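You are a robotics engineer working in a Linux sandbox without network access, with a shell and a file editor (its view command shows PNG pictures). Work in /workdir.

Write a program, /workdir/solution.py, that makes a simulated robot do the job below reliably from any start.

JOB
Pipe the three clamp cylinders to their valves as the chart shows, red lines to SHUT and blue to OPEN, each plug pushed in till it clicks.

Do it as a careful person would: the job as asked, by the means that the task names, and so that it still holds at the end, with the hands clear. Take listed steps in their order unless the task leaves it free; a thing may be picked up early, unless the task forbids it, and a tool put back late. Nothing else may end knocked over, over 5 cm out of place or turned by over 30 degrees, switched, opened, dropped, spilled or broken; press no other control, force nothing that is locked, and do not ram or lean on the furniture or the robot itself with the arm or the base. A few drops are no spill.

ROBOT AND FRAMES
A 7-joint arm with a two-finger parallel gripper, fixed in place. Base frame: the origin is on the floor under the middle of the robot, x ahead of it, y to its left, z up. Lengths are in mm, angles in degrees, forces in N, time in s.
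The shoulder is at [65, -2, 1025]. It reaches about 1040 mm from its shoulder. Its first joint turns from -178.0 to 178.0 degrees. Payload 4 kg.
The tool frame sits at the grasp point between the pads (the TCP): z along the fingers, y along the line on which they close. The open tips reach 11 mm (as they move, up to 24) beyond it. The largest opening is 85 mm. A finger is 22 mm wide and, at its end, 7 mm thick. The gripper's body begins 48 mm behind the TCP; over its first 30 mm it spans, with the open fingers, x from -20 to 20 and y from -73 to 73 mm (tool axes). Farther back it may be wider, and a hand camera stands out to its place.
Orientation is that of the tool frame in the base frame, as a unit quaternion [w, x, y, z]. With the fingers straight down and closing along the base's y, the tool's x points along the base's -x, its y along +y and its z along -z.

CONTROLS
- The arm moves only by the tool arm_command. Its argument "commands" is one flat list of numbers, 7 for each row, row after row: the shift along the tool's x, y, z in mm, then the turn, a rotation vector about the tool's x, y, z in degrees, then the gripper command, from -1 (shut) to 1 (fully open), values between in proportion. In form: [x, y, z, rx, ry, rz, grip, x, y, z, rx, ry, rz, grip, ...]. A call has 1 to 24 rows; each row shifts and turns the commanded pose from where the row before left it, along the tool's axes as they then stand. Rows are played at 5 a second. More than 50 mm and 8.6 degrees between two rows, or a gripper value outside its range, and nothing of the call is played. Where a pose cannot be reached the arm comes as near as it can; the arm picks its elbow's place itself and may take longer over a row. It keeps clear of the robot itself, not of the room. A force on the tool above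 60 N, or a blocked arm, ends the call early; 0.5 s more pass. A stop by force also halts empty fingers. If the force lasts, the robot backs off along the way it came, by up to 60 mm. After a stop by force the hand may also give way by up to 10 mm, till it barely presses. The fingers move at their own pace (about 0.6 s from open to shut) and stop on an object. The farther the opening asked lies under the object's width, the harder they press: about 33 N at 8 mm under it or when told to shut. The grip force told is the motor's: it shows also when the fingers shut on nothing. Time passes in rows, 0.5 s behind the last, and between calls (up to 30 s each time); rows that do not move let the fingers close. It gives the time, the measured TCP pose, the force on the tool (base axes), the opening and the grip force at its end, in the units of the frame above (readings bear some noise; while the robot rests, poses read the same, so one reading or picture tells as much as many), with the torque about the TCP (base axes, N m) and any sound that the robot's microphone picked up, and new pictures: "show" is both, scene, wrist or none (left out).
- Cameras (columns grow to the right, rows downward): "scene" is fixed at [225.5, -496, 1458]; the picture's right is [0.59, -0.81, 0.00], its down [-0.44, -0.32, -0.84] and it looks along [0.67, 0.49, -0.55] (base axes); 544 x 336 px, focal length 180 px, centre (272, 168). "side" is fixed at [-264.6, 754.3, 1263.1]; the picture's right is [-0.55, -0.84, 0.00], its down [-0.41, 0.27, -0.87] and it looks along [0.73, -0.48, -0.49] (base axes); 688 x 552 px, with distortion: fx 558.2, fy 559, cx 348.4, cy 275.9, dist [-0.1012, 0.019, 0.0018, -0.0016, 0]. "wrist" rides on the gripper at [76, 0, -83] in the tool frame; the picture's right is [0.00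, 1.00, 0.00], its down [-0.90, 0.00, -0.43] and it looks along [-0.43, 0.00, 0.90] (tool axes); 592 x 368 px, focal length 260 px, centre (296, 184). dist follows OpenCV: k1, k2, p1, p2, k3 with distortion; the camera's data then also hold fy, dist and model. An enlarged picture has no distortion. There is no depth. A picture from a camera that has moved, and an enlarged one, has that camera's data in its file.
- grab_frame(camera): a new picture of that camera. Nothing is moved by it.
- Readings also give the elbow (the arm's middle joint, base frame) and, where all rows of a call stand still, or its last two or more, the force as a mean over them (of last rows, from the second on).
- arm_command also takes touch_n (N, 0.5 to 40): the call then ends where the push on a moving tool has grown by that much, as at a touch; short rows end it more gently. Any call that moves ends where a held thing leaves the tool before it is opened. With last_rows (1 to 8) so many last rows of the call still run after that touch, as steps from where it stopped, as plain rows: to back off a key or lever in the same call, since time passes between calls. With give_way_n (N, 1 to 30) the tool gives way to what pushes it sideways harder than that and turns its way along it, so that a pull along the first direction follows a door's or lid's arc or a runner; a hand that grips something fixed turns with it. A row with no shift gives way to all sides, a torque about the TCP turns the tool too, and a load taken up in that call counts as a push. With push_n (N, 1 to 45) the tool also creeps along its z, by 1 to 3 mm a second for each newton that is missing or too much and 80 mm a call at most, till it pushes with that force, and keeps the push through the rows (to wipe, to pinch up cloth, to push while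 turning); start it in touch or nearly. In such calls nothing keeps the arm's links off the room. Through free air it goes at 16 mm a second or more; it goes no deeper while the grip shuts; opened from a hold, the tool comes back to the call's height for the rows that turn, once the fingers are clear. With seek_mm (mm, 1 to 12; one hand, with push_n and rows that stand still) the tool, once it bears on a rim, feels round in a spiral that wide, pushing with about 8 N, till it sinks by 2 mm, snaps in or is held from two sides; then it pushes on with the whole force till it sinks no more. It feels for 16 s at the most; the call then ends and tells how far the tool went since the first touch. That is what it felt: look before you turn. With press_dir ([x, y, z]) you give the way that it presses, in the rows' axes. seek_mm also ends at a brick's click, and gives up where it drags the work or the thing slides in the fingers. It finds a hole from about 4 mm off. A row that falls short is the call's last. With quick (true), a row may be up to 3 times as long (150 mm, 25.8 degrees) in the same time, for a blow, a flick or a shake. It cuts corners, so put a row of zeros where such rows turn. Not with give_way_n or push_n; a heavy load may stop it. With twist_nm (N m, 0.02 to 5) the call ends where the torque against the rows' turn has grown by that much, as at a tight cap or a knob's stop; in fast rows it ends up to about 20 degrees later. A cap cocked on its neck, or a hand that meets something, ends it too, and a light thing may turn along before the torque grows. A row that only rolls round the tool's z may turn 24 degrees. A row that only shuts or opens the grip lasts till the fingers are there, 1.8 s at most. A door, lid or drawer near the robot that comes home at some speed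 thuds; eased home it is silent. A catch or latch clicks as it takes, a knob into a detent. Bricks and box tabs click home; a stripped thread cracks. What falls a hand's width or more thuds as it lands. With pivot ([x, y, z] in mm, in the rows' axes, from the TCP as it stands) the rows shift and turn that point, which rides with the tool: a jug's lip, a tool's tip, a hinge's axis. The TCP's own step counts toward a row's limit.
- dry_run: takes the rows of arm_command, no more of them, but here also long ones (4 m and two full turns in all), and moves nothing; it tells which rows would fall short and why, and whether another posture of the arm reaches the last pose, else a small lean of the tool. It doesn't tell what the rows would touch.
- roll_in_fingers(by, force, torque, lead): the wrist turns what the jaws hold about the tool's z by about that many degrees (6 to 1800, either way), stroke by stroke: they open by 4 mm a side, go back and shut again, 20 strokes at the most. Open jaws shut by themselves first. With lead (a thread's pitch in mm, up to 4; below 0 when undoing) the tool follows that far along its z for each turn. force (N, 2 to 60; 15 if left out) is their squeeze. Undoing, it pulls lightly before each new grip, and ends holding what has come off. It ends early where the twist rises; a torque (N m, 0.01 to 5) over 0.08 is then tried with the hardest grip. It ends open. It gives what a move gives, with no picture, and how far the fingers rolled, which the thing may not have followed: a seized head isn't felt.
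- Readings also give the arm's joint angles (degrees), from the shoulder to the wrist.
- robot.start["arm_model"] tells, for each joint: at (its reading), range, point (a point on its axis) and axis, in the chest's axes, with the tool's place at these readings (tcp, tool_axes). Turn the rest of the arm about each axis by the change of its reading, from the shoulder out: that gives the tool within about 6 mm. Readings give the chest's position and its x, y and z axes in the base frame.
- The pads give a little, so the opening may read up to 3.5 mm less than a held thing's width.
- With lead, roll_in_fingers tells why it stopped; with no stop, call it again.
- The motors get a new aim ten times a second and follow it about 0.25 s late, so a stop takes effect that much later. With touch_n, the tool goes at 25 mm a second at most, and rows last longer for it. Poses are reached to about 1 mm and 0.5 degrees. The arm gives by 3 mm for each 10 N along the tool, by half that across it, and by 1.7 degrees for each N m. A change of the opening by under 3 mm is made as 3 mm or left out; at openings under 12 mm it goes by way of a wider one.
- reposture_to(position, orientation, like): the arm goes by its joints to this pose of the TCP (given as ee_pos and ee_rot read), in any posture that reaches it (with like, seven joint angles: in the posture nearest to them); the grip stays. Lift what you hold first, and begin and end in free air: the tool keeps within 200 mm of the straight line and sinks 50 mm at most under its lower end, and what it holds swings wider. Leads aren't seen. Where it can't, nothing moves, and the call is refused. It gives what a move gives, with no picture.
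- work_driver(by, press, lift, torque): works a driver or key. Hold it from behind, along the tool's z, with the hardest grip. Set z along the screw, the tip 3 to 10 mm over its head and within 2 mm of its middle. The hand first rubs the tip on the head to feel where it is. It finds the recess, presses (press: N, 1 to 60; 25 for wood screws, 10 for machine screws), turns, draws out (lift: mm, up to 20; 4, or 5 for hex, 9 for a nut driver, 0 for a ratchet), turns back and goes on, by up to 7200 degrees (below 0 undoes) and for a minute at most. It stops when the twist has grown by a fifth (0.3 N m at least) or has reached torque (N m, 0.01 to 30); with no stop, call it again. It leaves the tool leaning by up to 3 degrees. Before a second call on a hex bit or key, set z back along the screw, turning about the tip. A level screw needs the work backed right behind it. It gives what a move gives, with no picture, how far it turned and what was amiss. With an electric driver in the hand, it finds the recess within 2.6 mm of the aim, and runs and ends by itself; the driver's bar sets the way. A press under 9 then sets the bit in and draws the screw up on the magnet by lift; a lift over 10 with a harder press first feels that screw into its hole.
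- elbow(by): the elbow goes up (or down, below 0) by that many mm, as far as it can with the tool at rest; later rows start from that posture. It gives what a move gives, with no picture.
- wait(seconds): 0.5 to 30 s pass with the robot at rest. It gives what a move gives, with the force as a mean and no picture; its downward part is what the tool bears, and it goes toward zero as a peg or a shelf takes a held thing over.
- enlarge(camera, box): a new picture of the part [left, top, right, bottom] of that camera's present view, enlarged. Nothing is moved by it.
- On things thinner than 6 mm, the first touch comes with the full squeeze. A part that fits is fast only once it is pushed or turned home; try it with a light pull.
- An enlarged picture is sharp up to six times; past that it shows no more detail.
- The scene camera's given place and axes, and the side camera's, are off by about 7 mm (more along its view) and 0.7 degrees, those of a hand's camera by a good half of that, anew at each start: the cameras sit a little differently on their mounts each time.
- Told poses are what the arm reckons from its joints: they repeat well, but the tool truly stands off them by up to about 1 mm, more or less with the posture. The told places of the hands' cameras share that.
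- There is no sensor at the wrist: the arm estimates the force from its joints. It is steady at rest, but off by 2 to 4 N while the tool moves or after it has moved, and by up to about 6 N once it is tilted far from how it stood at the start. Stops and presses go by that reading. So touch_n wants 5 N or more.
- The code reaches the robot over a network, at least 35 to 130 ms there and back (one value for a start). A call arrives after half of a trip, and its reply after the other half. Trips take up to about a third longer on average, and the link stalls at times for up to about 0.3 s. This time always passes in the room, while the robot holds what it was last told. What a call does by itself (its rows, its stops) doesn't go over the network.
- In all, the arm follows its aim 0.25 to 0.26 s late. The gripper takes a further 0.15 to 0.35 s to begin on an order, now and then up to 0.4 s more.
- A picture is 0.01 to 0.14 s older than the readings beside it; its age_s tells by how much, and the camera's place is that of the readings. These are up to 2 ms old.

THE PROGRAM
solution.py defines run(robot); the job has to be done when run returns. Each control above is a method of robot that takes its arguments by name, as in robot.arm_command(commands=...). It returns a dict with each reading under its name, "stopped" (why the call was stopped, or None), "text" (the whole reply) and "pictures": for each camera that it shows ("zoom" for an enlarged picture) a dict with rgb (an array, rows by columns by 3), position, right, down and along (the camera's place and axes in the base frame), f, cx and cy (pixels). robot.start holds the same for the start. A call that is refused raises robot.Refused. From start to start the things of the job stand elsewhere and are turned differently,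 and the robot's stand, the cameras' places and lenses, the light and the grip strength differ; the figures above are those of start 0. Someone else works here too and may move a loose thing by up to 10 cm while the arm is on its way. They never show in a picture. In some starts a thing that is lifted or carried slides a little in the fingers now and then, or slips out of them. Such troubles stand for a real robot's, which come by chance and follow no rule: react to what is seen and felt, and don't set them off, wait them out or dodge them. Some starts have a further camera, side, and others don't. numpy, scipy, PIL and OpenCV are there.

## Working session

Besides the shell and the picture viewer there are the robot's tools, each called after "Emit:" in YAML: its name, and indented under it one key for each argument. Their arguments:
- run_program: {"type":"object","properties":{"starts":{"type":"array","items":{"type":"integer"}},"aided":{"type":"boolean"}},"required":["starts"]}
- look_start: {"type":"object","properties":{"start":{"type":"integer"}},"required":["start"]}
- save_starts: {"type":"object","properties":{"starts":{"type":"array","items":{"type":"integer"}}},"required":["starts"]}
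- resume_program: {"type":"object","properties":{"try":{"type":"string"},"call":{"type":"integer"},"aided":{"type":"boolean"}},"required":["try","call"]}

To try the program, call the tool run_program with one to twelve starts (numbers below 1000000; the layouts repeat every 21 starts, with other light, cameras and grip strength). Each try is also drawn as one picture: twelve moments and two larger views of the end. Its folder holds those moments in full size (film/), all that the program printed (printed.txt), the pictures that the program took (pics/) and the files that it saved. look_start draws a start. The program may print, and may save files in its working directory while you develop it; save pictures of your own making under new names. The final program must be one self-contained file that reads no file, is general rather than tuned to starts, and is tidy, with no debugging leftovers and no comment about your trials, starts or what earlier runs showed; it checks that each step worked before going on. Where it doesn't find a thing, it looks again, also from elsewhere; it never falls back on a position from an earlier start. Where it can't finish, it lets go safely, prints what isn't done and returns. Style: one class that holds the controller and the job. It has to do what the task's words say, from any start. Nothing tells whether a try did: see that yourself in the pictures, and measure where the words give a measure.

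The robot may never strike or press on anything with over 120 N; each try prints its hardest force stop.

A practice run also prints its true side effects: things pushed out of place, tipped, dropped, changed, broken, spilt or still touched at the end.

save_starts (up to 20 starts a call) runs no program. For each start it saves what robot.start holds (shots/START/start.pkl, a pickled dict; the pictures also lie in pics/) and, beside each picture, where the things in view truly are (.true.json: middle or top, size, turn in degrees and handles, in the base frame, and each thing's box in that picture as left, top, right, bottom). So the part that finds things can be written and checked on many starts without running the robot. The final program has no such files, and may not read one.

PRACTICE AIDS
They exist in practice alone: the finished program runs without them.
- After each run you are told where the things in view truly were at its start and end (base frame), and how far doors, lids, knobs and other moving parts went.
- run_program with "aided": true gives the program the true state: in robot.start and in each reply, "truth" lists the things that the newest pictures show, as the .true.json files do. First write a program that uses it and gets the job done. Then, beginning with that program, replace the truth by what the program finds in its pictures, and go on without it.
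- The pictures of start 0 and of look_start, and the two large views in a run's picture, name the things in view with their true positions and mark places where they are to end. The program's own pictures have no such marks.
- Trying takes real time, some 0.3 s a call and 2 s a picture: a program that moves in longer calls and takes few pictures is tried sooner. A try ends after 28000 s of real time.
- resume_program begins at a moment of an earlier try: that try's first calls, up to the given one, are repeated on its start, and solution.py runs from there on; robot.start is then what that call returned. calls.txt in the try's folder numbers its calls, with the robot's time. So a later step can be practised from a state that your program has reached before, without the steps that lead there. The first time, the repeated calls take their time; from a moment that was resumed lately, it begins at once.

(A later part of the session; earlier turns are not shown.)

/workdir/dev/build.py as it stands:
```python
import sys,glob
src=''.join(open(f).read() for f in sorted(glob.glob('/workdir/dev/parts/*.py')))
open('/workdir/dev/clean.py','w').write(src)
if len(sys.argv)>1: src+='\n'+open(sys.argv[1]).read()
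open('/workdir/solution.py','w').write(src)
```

```bash
cd /workdir; for s in 28 31 24; do echo == $s $(grep standing_out runs/027_start$s/log.txt | awk '{printf "%s:%s ",$3,$4}'); done; grep -B9 -A14 "standing_out 7 1.6" runs/027_start31/log.txt | cut -c1-130;  grep -B1 -A14 "standing_out 11 1.6" runs/027_start28/log.txt | cut -c1-130
```

```text
== 28 0:0.4 6:0.5 1:0.4 7:0.4 9:0.5 3:0.3 10:0.2 4:0.6 11:1.4 5:0.5 2:0.4 8:0.5 0:0.5 1:0.1 2:0.3 3:0.6 4:0.5 5:0.3 6:0.3 7:0.4 8:0.4 9:0.2 10:0.1 11:1.6 11:0.2
== 31 7:1.6 7:0.6 1:0.4 8:0.6 2:0.6 9:0.7 3:0.6 10:1.5 10:0.8 4:0.5 5:0.4 11:0.9 6:0.8 0:0.6 0:0.9 1:0.5 2:0.6 3:0.4 4:0.2 5:0.6 6:0.7 7:0.8 8:0.4 9:0.7 10:0.5 11:0.4
== 24 0:0.1 6:0.2 3:0.1 9:0.1 1:0.1 7:-0.1 2:0.1 8:0.2 11:-0.1 5:-0.1 4:0.1 10:-0.0 0:0.2 1:0.2 2:0.1 3:0.1 4:0.1 5:-0.0 6:0.2 7:0.4 8:0.1 9:-0.1 10:0.1 11:0.1
   #61 2  [328.  -34.   59.8] F [-1. -0.  2.] w 16.0 t 112 J -37 37 32 0  
   #62 12 11 [328.  -23.3  59.6] F [ 1.  3. -2.] w 16.0 t 115 J -37 37 33 0 row 9: F 
  < enter True
  > push_home 7 (#62)
   #63 13 24 [328.2 -16.   59.2] F [-0. -1. -1.] w 16.0 t 118 J -37 36 33 1 row 13: F heard: snap
   #64 12 22 [328.2 -15.9  59.3] F [-1. -1. -1.] w 16.0 t 120 J -37 36 34 1 row 8: F 
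   #65 1  [328.2 -15.9  59.3] F [-1.  0. -1.] w 22.7 t 122 J -37 36 34 1  
   #66 4  [328.7 -27.9 107.6] F [-1.  2. -0.] w 22.7 t 123 J -41 32 39 4  
  > secure 7 (#66)
   < standing_out 7 1.6
   #68 3  [328.3 -26.6  77.5] F [-2.  0.  2.] w 22.7 t 124 J -38 35 35 2  
   #69 2  [328.1 -25.2  79.2] F [-1.  0.  1.] w 22.7 t 125 J -38 35 35 2  
   #70 2  [328.  -26.6  78. ] F [-1.  0.  0.] w 22.7 t 126 J -37 35 34 2  
   #71 7 10 [328.5 -20.4  57.4] F [-1.  1.  1.] w 22.7 t 128 J -36 36 32 1  
   #72 1  [328.4 -20.5  57.5] F [-2.  0.  1.] w 16.0 t 130 J -36 36 32 1  
   > push_home 7 (#72)
    #73 12 22 [328.1 -16.7  56.6] F [-0.  3.  2.] w 16.0 t 132 J -36 35 33 1 row 10: F 
    #74 1  [328.5 -18.3  56.9] F [-0.  1.  2.] w 23.7 t 134 J -36 35 34 2  
    #75 4  [328.5 -30.2 105.4] F [1. 0. 0.] w 23.7 t 135 J -40 32 39 4  
   < standing_out 7 0.6
 #77 3  [328.5 -30.5 170. ] F [1. 1. 0.] w 23.7 t 136 J -44 27 48 8  
 > survey 0 (#77)
  #78 7  [ 246.2 -198.2  350.8] F [-0.  1.  1.] w 85.1 t 138 J -64 -13 68 43  
  #79 repo  [ 245.8 -198.   351.7] F [-1.  1.  0.] w 85.1 t 142 J -11 -9 68 38  
    #428 truth [527.   -9.5  40.1] -67.0 91 in tool [ 3.2 -1.1 70.6]
   < standing_out 11 1.6
   #429 3  [527.2 -26.5  78.8] F [-0.  2.  1.] w 22.7 t 782 J -29 19 64 34  
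   #430 7 10 [528.2 -19.4  57.8] F [0. 1. 1.] w 22.7 t 784 J -28 19 63 34  
   #431 1  [527.3 -19.8  58.1] F [-2. -0.  1.] w 14.0 t 785 J -28 19 63 34  
   > push_home 11 (#431)
    #432 12 22 [527.1 -15.7  58.1] F [-0.  3. -0.] w 14.0 t 787 J -28 18 65 35 row 9: F 
    #433 1  [527.7 -17.7  58.5] F [-0.  2.  1.] w 23.0 t 788 J -28 18 66 35  
    #434 4  [528.  -30.4 106.3] F [ 1.  1. -1.] w 23.0 t 790 J -29 18 69 35  
    #435 truth [527.   -8.1  40.1] -47.0 90 in tool [ 5.4  0.1 69.6]
   < standing_out 11 0.2
  #436 3  [528.3 -30.1 170.8] F [1. 0. 1.] w 23.0 t 791 J -28 17 78 36  
 #437 5  [510.5 -55.1 299.5] F [-0.  2.  0.] w 23.0 t 793 J -28 15 96 36  
 mount [ 1.3  3.3  3.8 -0.4  0.2 -0. ] bench 739.8537335860791
```

View /workdir/runs/027_start24/film.png

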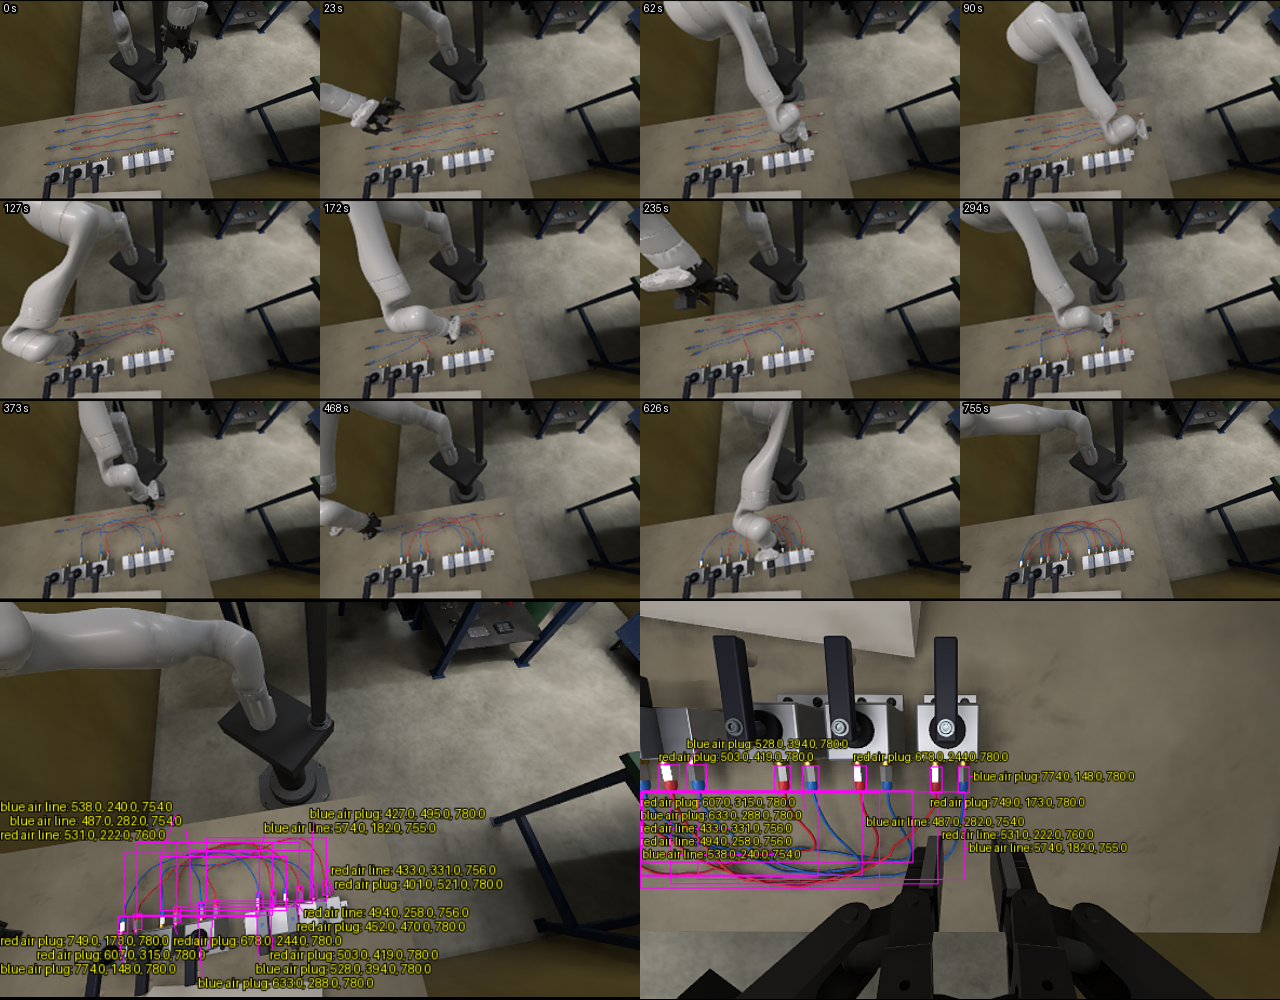

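```bash
cd /workdir && python3 dev/build.py && wc solution.py && cat solution.py | sed -n 1,420p
```

```text
 1359  9309 77447 solution.py
"""Pipe three clamp cylinders to their valves with six push-in air lines.

The hand camera finds the twelve ports and is calibrated on them.  Then, again and again, the
bench is surveyed from above, the lines are traced from plug to plug, and one plug is either
made free to be gripped or carried to its port and pushed in till its click is heard.

Lengths are in mm, angles in degrees, forces in N.  A heading is an angle about the upright.
"""
import re
from collections import Counter
from itertools import combinations
from types import SimpleNamespace as Record

import cv2
import numpy as np
from scipy.ndimage import map_coordinates
from scipy.optimize import least_squares
from scipy.spatial import cKDTree
from scipy.spatial.transform import Rotation

RED, BLUE, BRASS, EITHER = range(4)

# The chart, in the order in which the valve ports and the clamp ports stand from left to right.
CHART = (("1A", "clamp 1 SHUT", RED), ("1B", "clamp 1 OPEN", BLUE),
         ("2A", "clamp 2 SHUT", RED), ("2B", "clamp 2 OPEN", BLUE),
         ("3A", "clamp 3 SHUT", RED), ("3B", "clamp 3 OPEN", BLUE))

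# The parts.
PORT_PITCH = 36.0       # between the ports of one block
PORT_HEIGHT = 40.0      # of a port's axis over the bench
COLLAR = 8.0            # a port's collar stands out this far from its block
PLUG_HALF = 24.0        # from a plug's middle to its nose, and to its tail
PLUG_AXIS = 7.0         # height of a lying plug's axis
SEATED = 10.0           # a seated plug's middle is this far in front of the collar
HOME = 1.4              # a plug that seems to stand out by less than this is seated
DETENT = 4.0            # one that stands out by more has to click anew
BOOT = 9.7              # a plug's coloured boot begins this far behind its middle
HOSE_AXIS = 2.3         # height of a lying hose's axis
HOSE_LENGTH = 533.0
LINKS = 20              # of the chain that stands for a hose when a shift is planned
# Points along a plug that need room about them for a firm grip, and how much less each of them needs.
PLUG_SPINE = [[along, 0, 0] for along in (-24, -13, -2, 9, 22)]
SPINE_LEEWAY = [12, 0, 0, 0, 8]

# The hand.
FINGER_REACH = 23.5     # of the nearly shut fingers beyond the TCP
FINGER_HALF = 11.0
FINGER_THICK = 7.0
TILT = 15.0             # the fingers lean this far toward the nose of the plug they hold
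CLEAR_ROWS = 222        # picture rows above the open fingers


def grip_of(opening, widths, tilt=0.0, lean=0.0, turn=0.0, tips=0.0, back=0.0):
    """A way to grip: the opening before and the widths that prove it; how the hand tilts along the thing,
    leans away from the jig and is turned; how high its tips are and how far back from the thing's middle."""
    return Record(opening=opening, widths=widths, tilt=tilt, lean=lean, turn=turn, tips=tips, back=back)


# Only the firm grip can plug in.  The others shift a line: by a plug, over hoses or beside the jig, or by its hose.
FIRM = grip_of(23.0, (13.3, 17.0), tilt=TILT, back=3.2)
LOOSE_GRIPS = [grip_of(23.0, (11.0, 19.0), tips=4.8, turn=turn) for turn in (0, 180)] \
    + [grip_of(20.5, (9.0, 19.0), tilt=tilt, lean=lean, turn=turn, back=tilt / 5 * (1 if turn else -1))
       for tilt, lean in ((0, 14), (0, 21), (20, 0), (20, 14), (32, 0), (0, 27), (18, 21)) for turn in (0, 180)] \
    + [grip_of(20.5, (9.0, 19.0), tips=tips, turn=turn, back=back)
       for tips in (0.0, 4.8) for back in (-13.0, 17.0) for turn in (0, 180)]
PINCHES = [grip_of(14.0, (1.0, 7.0), tilt=tilt, turn=turn) for tilt in (8, 20) for turn in (0, 180)]

SNAG = 9.0              # a pull that tells that a line is caught
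SURE = 10.0             # the least margin by which two plugs count as ends of one line

# Camera places for a survey: right of the first port, beyond the collars, over the bench.
SURVEY_STATIONS = ((245, -145, 455), (330, -170, 500), (130, -170, 500), (245, -110, 560))

UP = np.array([0.0, 0.0, 1.0])
# The axis of a firmly held plug and the tip of its nose, in the tool's frame.
HELD_AXIS = np.array([np.cos(np.radians(TILT)), 0.0, np.sin(np.radians(TILT))])
HELD_NOSE = np.array([-0.4, 0.0, 20.4]) + (PLUG_HALF + FIRM.back) * HELD_AXIS


def unit(vector):
    return vector / np.linalg.norm(vector)


def wrap(angle):
    return (angle + 180.0) % 360.0 - 180.0


def ahead(heading):
    return np.array([np.cos(np.radians(heading)), np.sin(np.radians(heading)), 0.0])


def heading_of(vector):
    return float(np.degrees(np.arctan2(vector[1], vector[0])))


def tool_axes(heading, tilt):
    """Tool axes as columns: the camera toward the heading, the fingers leaning that way."""
    cos, sin = np.cos(np.radians(tilt)), np.sin(np.radians(tilt))
    x, z = ahead(heading) * cos + UP * sin, ahead(heading) * sin - UP * cos
    return np.column_stack([x, np.cross(z, x), z])


def grid(*values):
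    """All combinations of the values, as rows."""
    return np.stack(np.meshgrid(*values, indexing="ij"), -1).reshape(-1, len(values)).astype(float)


def placed(points, poses):
    """Points of a thing's own frame (ahead, left, up) for each (x, y, z, heading) pose of the thing."""
    poses = np.asarray(poses)[..., None, :]
    cos, sin = np.cos(np.radians(poses[..., 3])), np.sin(np.radians(poses[..., 3]))
    along, left, up = np.asarray(points, float).T
    return poses[..., :3] + np.stack(np.broadcast_arrays(along * cos - left * sin, along * sin + left * cos, up), -1)


def relative(points, pose):
    """Points as (ahead, left) of an (x, y, z, heading) pose."""
    return (points - pose[:3]) @ np.column_stack([ahead(pose[3]), ahead(pose[3] + 90)])


def disc(radius):
    return cv2.getStructuringElement(cv2.MORPH_ELLIPSE, (2 * radius + 1, 2 * radius + 1))


def sample(image, points):
    """Values of an image at (column, row) points, zero outside it."""
    return map_coordinates(image, [points[..., 1], points[..., 0]], order=1)


def tints(rgb, bench):
    """How red, blue, brassy and red or blue in any mix each pixel is (0 to 1), the bench being grey."""
    image = cv2.GaussianBlur(rgb.astype(np.float32), (0, 0), 0.6) * np.float32(bench.mean() / bench)
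    r, g, b = np.moveaxis(image, 2, 0)
    total = r + g + b + 30
    red = (r - g - np.abs(g - b)) / total
    blue = (b - r) / total
    brass = (g - b - 1.5 * np.maximum(0, r - g - 0.9 * (g - b))) / total
    either = (np.maximum(r, b) - g) / total
    floors, spans = np.float32([[0.03, 0.13, 0.02, 0.06], [0.2, 0.2, 0.12, 0.07]])
    return np.clip((np.dstack([red, blue, brass, either]) - floors) / spans, 0, 1)


def spaced(path, count):
    """So many points, evenly spread along a path."""
    run = np.r_[0, np.cumsum(np.linalg.norm(np.diff(path, axis=0), axis=1))]
    return np.column_stack([np.interp(np.linspace(0, run[-1], count), run, values) for values in path.T])


def relax(chains, anchors, held, drag):
    """Springy chains on a rough plane, after their held nodes have been drawn toward anchors."""
    count = chains.shape[1]
    links = np.diff(chains, axis=1)
    lengths = np.linalg.norm(links, axis=2, keepdims=True)
    state = np.hstack([chains[:, 0], np.unwrap(np.arctan2(links[..., 1], links[..., 0]))])
    bends = np.diff(np.eye(count + 1)[2:], axis=0)
    stiffness, before = 600.0 * bends.T @ bends, np.tri(count, count - 1, -1)
    nodes, jacobian = chains, np.zeros((len(chains), count, 2, count + 1))
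    jacobian[..., :2] = np.eye(2)
    for least in np.geomspace(8, 0.3, 5):
        friction = drag / np.maximum(np.linalg.norm(nodes - chains, axis=2), least)
        forces = friction[..., None] * (chains - nodes) + 50.0 * held[:, None] * (anchors - nodes)
        jacobian[:, :, 0, 2:], jacobian[:, :, 1, 2:] = -before * links[:, None, :, 1], before * links[:, None, :, 0]
        flat = jacobian.reshape(len(chains), 2 * count, -1)
        weighted = np.repeat(friction + 50.0 * held, 2, axis=1)[..., None] * flat
        loads = forces.reshape(len(chains), 1, -1) @ flat - (state @ stiffness)[:, None]
        state = state + np.linalg.solve(stiffness + flat.swapaxes(1, 2) @ weighted, loads.swapaxes(1, 2))[..., 0]
        links = lengths * np.stack([np.cos(state[:, 2:]), np.sin(state[:, 2:])], -1)
        nodes = state[:, None, :2] + before @ links
    return nodes


class PipingJob:
    """The controller and the job."""

    def __init__(self, robot):
        self.robot = robot
        self.reply = robot.start
        self.opening = 85.0
        model = robot.start["arm_model"]
        chest = np.array(robot.start["chest position"], float)
        self.joint_zero = np.array(model["at"], float)
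        self.joint_range = np.array(model["range"], float)
        self.joint_points = np.array(model["point"], float) + chest
        self.joint_axes = np.array([unit(np.array(axis, float)) for axis in model["axis"]])
        self.tool_zero = np.array(model["tcp"], float) + chest, np.array(model["tool_axes"], float).T
        self.shoulder = self.joint_points[1]
        wrist = robot.start["pictures"]["wrist"]
        self.lens = Record(f=wrist["f"], centre=np.array([wrist["cx"], wrist["cy"]]),
                           size=np.array(wrist["rgb"].shape[1::-1]),
                           place=self.axes.T @ (wrist["position"] - self.position),
                           axes=self.axes.T @ np.column_stack([wrist[k] for k in ("right", "down", "along")]))
        self.mount = np.zeros(6)            # the camera's true shift and turn on its mount
        self.bench_colour = np.ones(3)
        self.bench = self.shoulder[2] - 300.0   # height of the bench: a guess until it is measured
        self.ports = None                   # middles of the twelve bores, from left to right
        self.heading = None                 # of a plug going into a port
        self.plugged = set()                # ports that hold a plug
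        self.latched = set()                # those of them whose plug has clicked home
        self.clicked = False                # whether a click was heard since the last push began
        self.work_area = None               # part of the bench where the plugs were first seen
        self.mishaps = []                   # (pose, grip) of grips that went wrong
        self.given_up = []                  # poses from which a plug had to be shifted
        self.labels = []                    # (plug, label): plugs of one line bear the same label
        self.inspections = Counter()        # how often a port seemed to have lost its plug

    # ------------------------------------------------------------------ the arm

    @property
    def position(self):
        return np.array(self.reply["ee_pos"], float)

    @property
    def axes(self):
        w, x, y, z = self.reply["ee_rot"]
        return Rotation.from_quat([x, y, z, w]).as_matrix()

    @property
    def force(self):
        return np.array(self.reply["wrist_force"], float)

    def posture(self, position, axes):
        """Joint angles that reach a pose with the elbow up and room to spare, or None."""
        bearing = heading_of(position - self.joint_points[0])
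        joints = np.array([bearing, 35, 0, 90, 0, 50, wrap(heading_of(axes[:, 0]) - bearing)], float)
        free = [0, 1, 3, 4, 5, 6]
        for _ in range(25):
            turn, shift, points, directions = np.eye(3), np.zeros(3), [], []
            steps = Rotation.from_rotvec(self.joint_axes * np.radians(joints - self.joint_zero)[:, None])
            for step, point, axis in zip(steps.as_matrix(), self.joint_points, self.joint_axes):
                points.append(turn @ point + shift)
                directions.append(turn @ axis)
                turn, shift = turn @ step, shift + turn @ (point - step @ point)
            tcp = turn @ self.tool_zero[0] + shift
            twist = Rotation.from_matrix(axes @ (turn @ self.tool_zero[1]).T).as_rotvec()
            error = np.r_[position - tcp, 300 * twist]
            if np.linalg.norm(error) < 0.5:
                inside = np.all(np.abs(joints - self.joint_range.mean(1)) < np.ptp(self.joint_range, axis=1) / 2 - 6)
                return joints if inside and joints[3] > 16 else None
            jacobian = np.hstack([np.cross(directions, tcp - np.array(points)), 300 * np.array(directions)]).T[:, free]
            change = np.degrees(np.linalg.solve(jacobian.T @ jacobian + 25 * np.eye(6), jacobian.T @ error))
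            joints[free] += change * min(1.0, 25 / np.abs(change).max())
        return None

    def within_reach(self, position, axes):
        """A position, drawn in toward the shoulder as far as the arm needs to reach it."""
        places = position + np.outer(range(0, 250, 10), unit((self.shoulder - position) * [1, 1, 0]))
        return next((place for place in places if self.posture(place, axes) is not None), position)

    def play(self, rows, **options):
        """Play rows of shift and turn at the present opening, until they end or the arm is stopped."""
        grip = float(np.clip(self.opening / 42.5 - 1, -1, 1))
        for first in range(0, len(rows), 24):
            commands = [float(value) for row in rows[first:first + 24] for value in (*row, grip)]
            self.reply = self.robot.arm_command(commands=commands, **options)
            self.clicked |= re.search(r"heard.*(snap|click)", self.reply["text"]) is not None
            if self.reply["stopped"]:
                return False
        return True

    def travel(self, *poses, step=40.0, opening=None, **options):
        """Go through free air along (position, axes) poses; tell whether the last was reached."""
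        if opening is not None:
            self.opening = opening
        rows, position, axes = [], self.position, self.axes
        for goal, goal_axes in poses:
            turn = Rotation.from_matrix(axes.T @ goal_axes).as_rotvec()
            count = max(1, int(np.ceil(max(np.linalg.norm(goal - position) / step,
                                           np.degrees(np.linalg.norm(turn)) / 7.5))))
            for _ in range(count):
                rows.append([*(axes.T @ (goal - position) / count), *np.degrees(turn / count)])
                axes = axes @ Rotation.from_rotvec(turn / count).as_matrix()
            position = goal
        played = self.play(rows + [[0.0] * 6], **options)
        askew = np.degrees(Rotation.from_matrix(self.axes.T @ axes).magnitude())
        return played and np.linalg.norm(self.position - position) < 8 and askew < 3

    def settle(self, position, axes):
        """Go to a pose near by as exactly as the arm can."""
        for _ in range(3):
            if not self.travel((position, axes), step=20):
                return False
            if np.linalg.norm(self.position - position) < 0.7:
                break
        return True

    def shift(self, vector, step=20.0, still=1, **options):
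        """Shift the commanded pose, in touch with things or not; False if the arm was stopped."""
        count = max(1, int(np.ceil(np.linalg.norm(vector) / step)))
        return self.play([[*(self.axes.T @ vector / count), 0, 0, 0]] * count + [[0.0] * 6] * still, **options)

    def set_opening(self, opening):
        self.opening = opening
        self.play([[0.0] * 6])
        return self.reply["grip_width"]

    def swing(self, position, axes):
        """Poses on the way to a pose that turn the hand the way its last joint allows."""
        base = self.joint_points[0]
        bearings = [heading_of(point - base) for point in (self.position, position)]
        headings = [heading_of(frame[:, 1]) + 90 for frame in (self.axes, axes)]
        rolls = [wrap(heading - bearing) for heading, bearing in zip(headings, bearings)]
        turn = rolls[1] - rolls[0] + wrap(bearings[1] - bearings[0])
        spin, start = UP * np.radians(turn), Rotation.from_matrix(self.axes)
        rest = ((Rotation.from_rotvec(spin) * start).inv() * Rotation.from_matrix(axes)).as_rotvec()
        return [(self.position + (position - self.position) * part,
                 (Rotation.from_rotvec(spin * part) * start * Rotation.from_rotvec(rest * part)).as_matrix())
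                for part in (1 / 3, 2 / 3, 1)]

    def fly(self, position, axes, opening=None):
        """Take the empty hand, high over the jig, to a pose and leave the arm in an easy posture."""
        if opening is not None:
            self.opening = opening
        joints = self.posture(position, axes)
        if joints is None:
            return False
        if self.travel(*self.swing(position, axes), step=48) and \
                np.abs(joints - self.reply["joint angles"]).max() < 40:
            return True
        return self.reposture(position, axes, joints)

    def reposture(self, position, axes, joints):
        x, y, z, w = Rotation.from_matrix(axes).as_quat()
        try:
            self.reply = self.robot.reposture_to(position=[float(v) for v in position], orientation=[w, x, y, z],
                                                 like=[float(v) for v in joints])
        except self.robot.Refused:
            return False
        return np.linalg.norm(self.position - position) < 8

    # ------------------------------------------------------------------ the camera

    def camera(self, place, axes, mount=None):
        """True place and axes of the hand camera, from the told ones."""
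        mount = self.mount if mount is None else mount
        return place + axes @ mount[:3], axes @ Rotation.from_rotvec(np.radians(mount[3:])).as_matrix()

    def view_of(self, picture):
        return Record(rgb=picture["rgb"], tints=tints(picture["rgb"], self.bench_colour), f=picture["f"],
                      centre=np.array([picture["cx"], picture["cy"]]) - 0.5, place=np.array(picture["position"]),
                      axes=np.column_stack([picture[k] for k in ("right", "down", "along")]))

    def project(self, view, points, mount=None):
        place, axes = self.camera(view.place, view.axes, mount)
        local = (points - place) @ axes
        return view.centre + view.f * local[..., :2] / np.maximum(local[..., 2:], 1e-3)

    def on_level(self, view, pixels, height):
        """Where the rays of these pixels meet a level plane."""
        place, axes = self.camera(view.place, view.axes)
        rays = np.concatenate([(pixels - view.centre) / view.f, np.ones_like(pixels[..., :1])], -1) @ axes.T
        return place + rays * (height - place[2]) / rays[..., 2:]

    def look(self, points=None, margin=0.0):
        """A new view: the whole picture, or the part that shows these points, enlarged."""
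        if points is None:
            return self.view_of(self.robot.grab_frame(camera="wrist")["pictures"]["wrist"])
        now = Record(f=self.lens.f, centre=self.lens.centre, place=self.position + self.axes @ self.lens.place,
                     axes=self.axes @ self.lens.axes)
        points = np.reshape(points, (-1, 1, 3)) + margin * np.vstack([now.axes.T[:2], -now.axes.T[:2]])
        pixels = np.clip(self.project(now, points.reshape(-1, 3)), 0, self.lens.size)
        return self.enlarged(pixels.min(0), pixels.max(0))

    def enlarged(self, low, high):
        size = self.lens.size * np.clip(np.max((high - low) / self.lens.size), 1 / 6, 0.98)
        low = np.clip((low + high - size) / 2, 0, self.lens.size - size)
        reply = self.robot.enlarge(camera="wrist", box=[int(round(v)) for v in (*low, *(low + size))])
        return self.view_of(reply["pictures"]["zoom"])

    def joined(self, left, right):
        """One view out of two that were enlarged alike, side by side."""
        offset = int(round(left.centre[0] - right.centre[0]))
        seam = (offset + left.rgb.shape[1]) // 2
        both = Record(**vars(left))
        both.rgb = np.hstack([left.rgb[:, :seam], right.rgb[:, seam - offset:]])
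        both.tints = tints(both.rgb, self.bench_colour)
        return both

    def read(self, view, tint, points):
        """One tint of a view at points in space."""
        return sample(view.tints[..., tint], self.project(view, points))

    def flatten(self, view, corner, across, down, shape):
        """The view as it lies on a plane: pixel (column, row) is at corner + column * across + row * down."""
        place, axes = self.camera(view.place, view.axes)
        lens = np.array([[view.f, 0, view.centre[0]], [0, view.f, view.centre[1]], [0, 0, 1]])
        warp = lens @ axes.T @ np.column_stack([across, down, corner - place])
        return cv2.warpPerspective(np.float32(view.rgb), warp, shape, flags=cv2.INTER_LINEAR | cv2.WARP_INVERSE_MAP)

    def camera_pose(self, place, heading, tilt=TILT):
        """The tool pose that puts the camera at a place."""
        axes = tool_axes(heading, tilt)
        return place - axes @ self.lens.place, axes

    # ------------------------------------------------------------------ the ports

    def red_points(self, view):
        """Points of the bench that show red in a view."""
        rows, columns = np.nonzero(view.tints[..., 0] > 0.35)
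        points = self.on_level(view, np.column_stack([columns, rows]).astype(float), self.bench)
        return points[np.linalg.norm(points - self.shoulder, axis=1) < 1100]

    def balance_colours(self, view):
        """Take the colour around the red lines as the bench's."""
        red = (view.tints[..., 0] > 0.35).astype(np.uint8)
        around = cv2.dilate(red, disc(9)) > cv2.dilate(red, disc(4))
        if around.sum() > 1500:
            self.bench_colour = np.maximum(np.median(view.rgb[around], axis=0), 1.0)
            view.tints = tints(view.rgb, self.bench_colour)

    def collar_row(self, view):
        """The collars in a view from above: the six evenly spaced valve ports, then those in line with them."""
        count, _, stats, middles = cv2.connectedComponentsWithStats((view.tints[..., 2] > 0.4).astype(np.uint8))
        blobs = self.on_level(view, middles, self.bench + PORT_HEIGHT)
        areas = stats[:, cv2.CC_STAT_AREA] * (np.linalg.norm(blobs - view.place, axis=1) / view.f) ** 2
        keep = (areas > 45) & (areas < 700) & (np.arange(count) > 0)
        blobs, middles, areas = blobs[keep], middles[keep], areas[keep]
        if len(blobs) < 6:
            return None
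        tree, best = cKDTree(blobs), None
        for first, last in combinations(blobs, 2):
```

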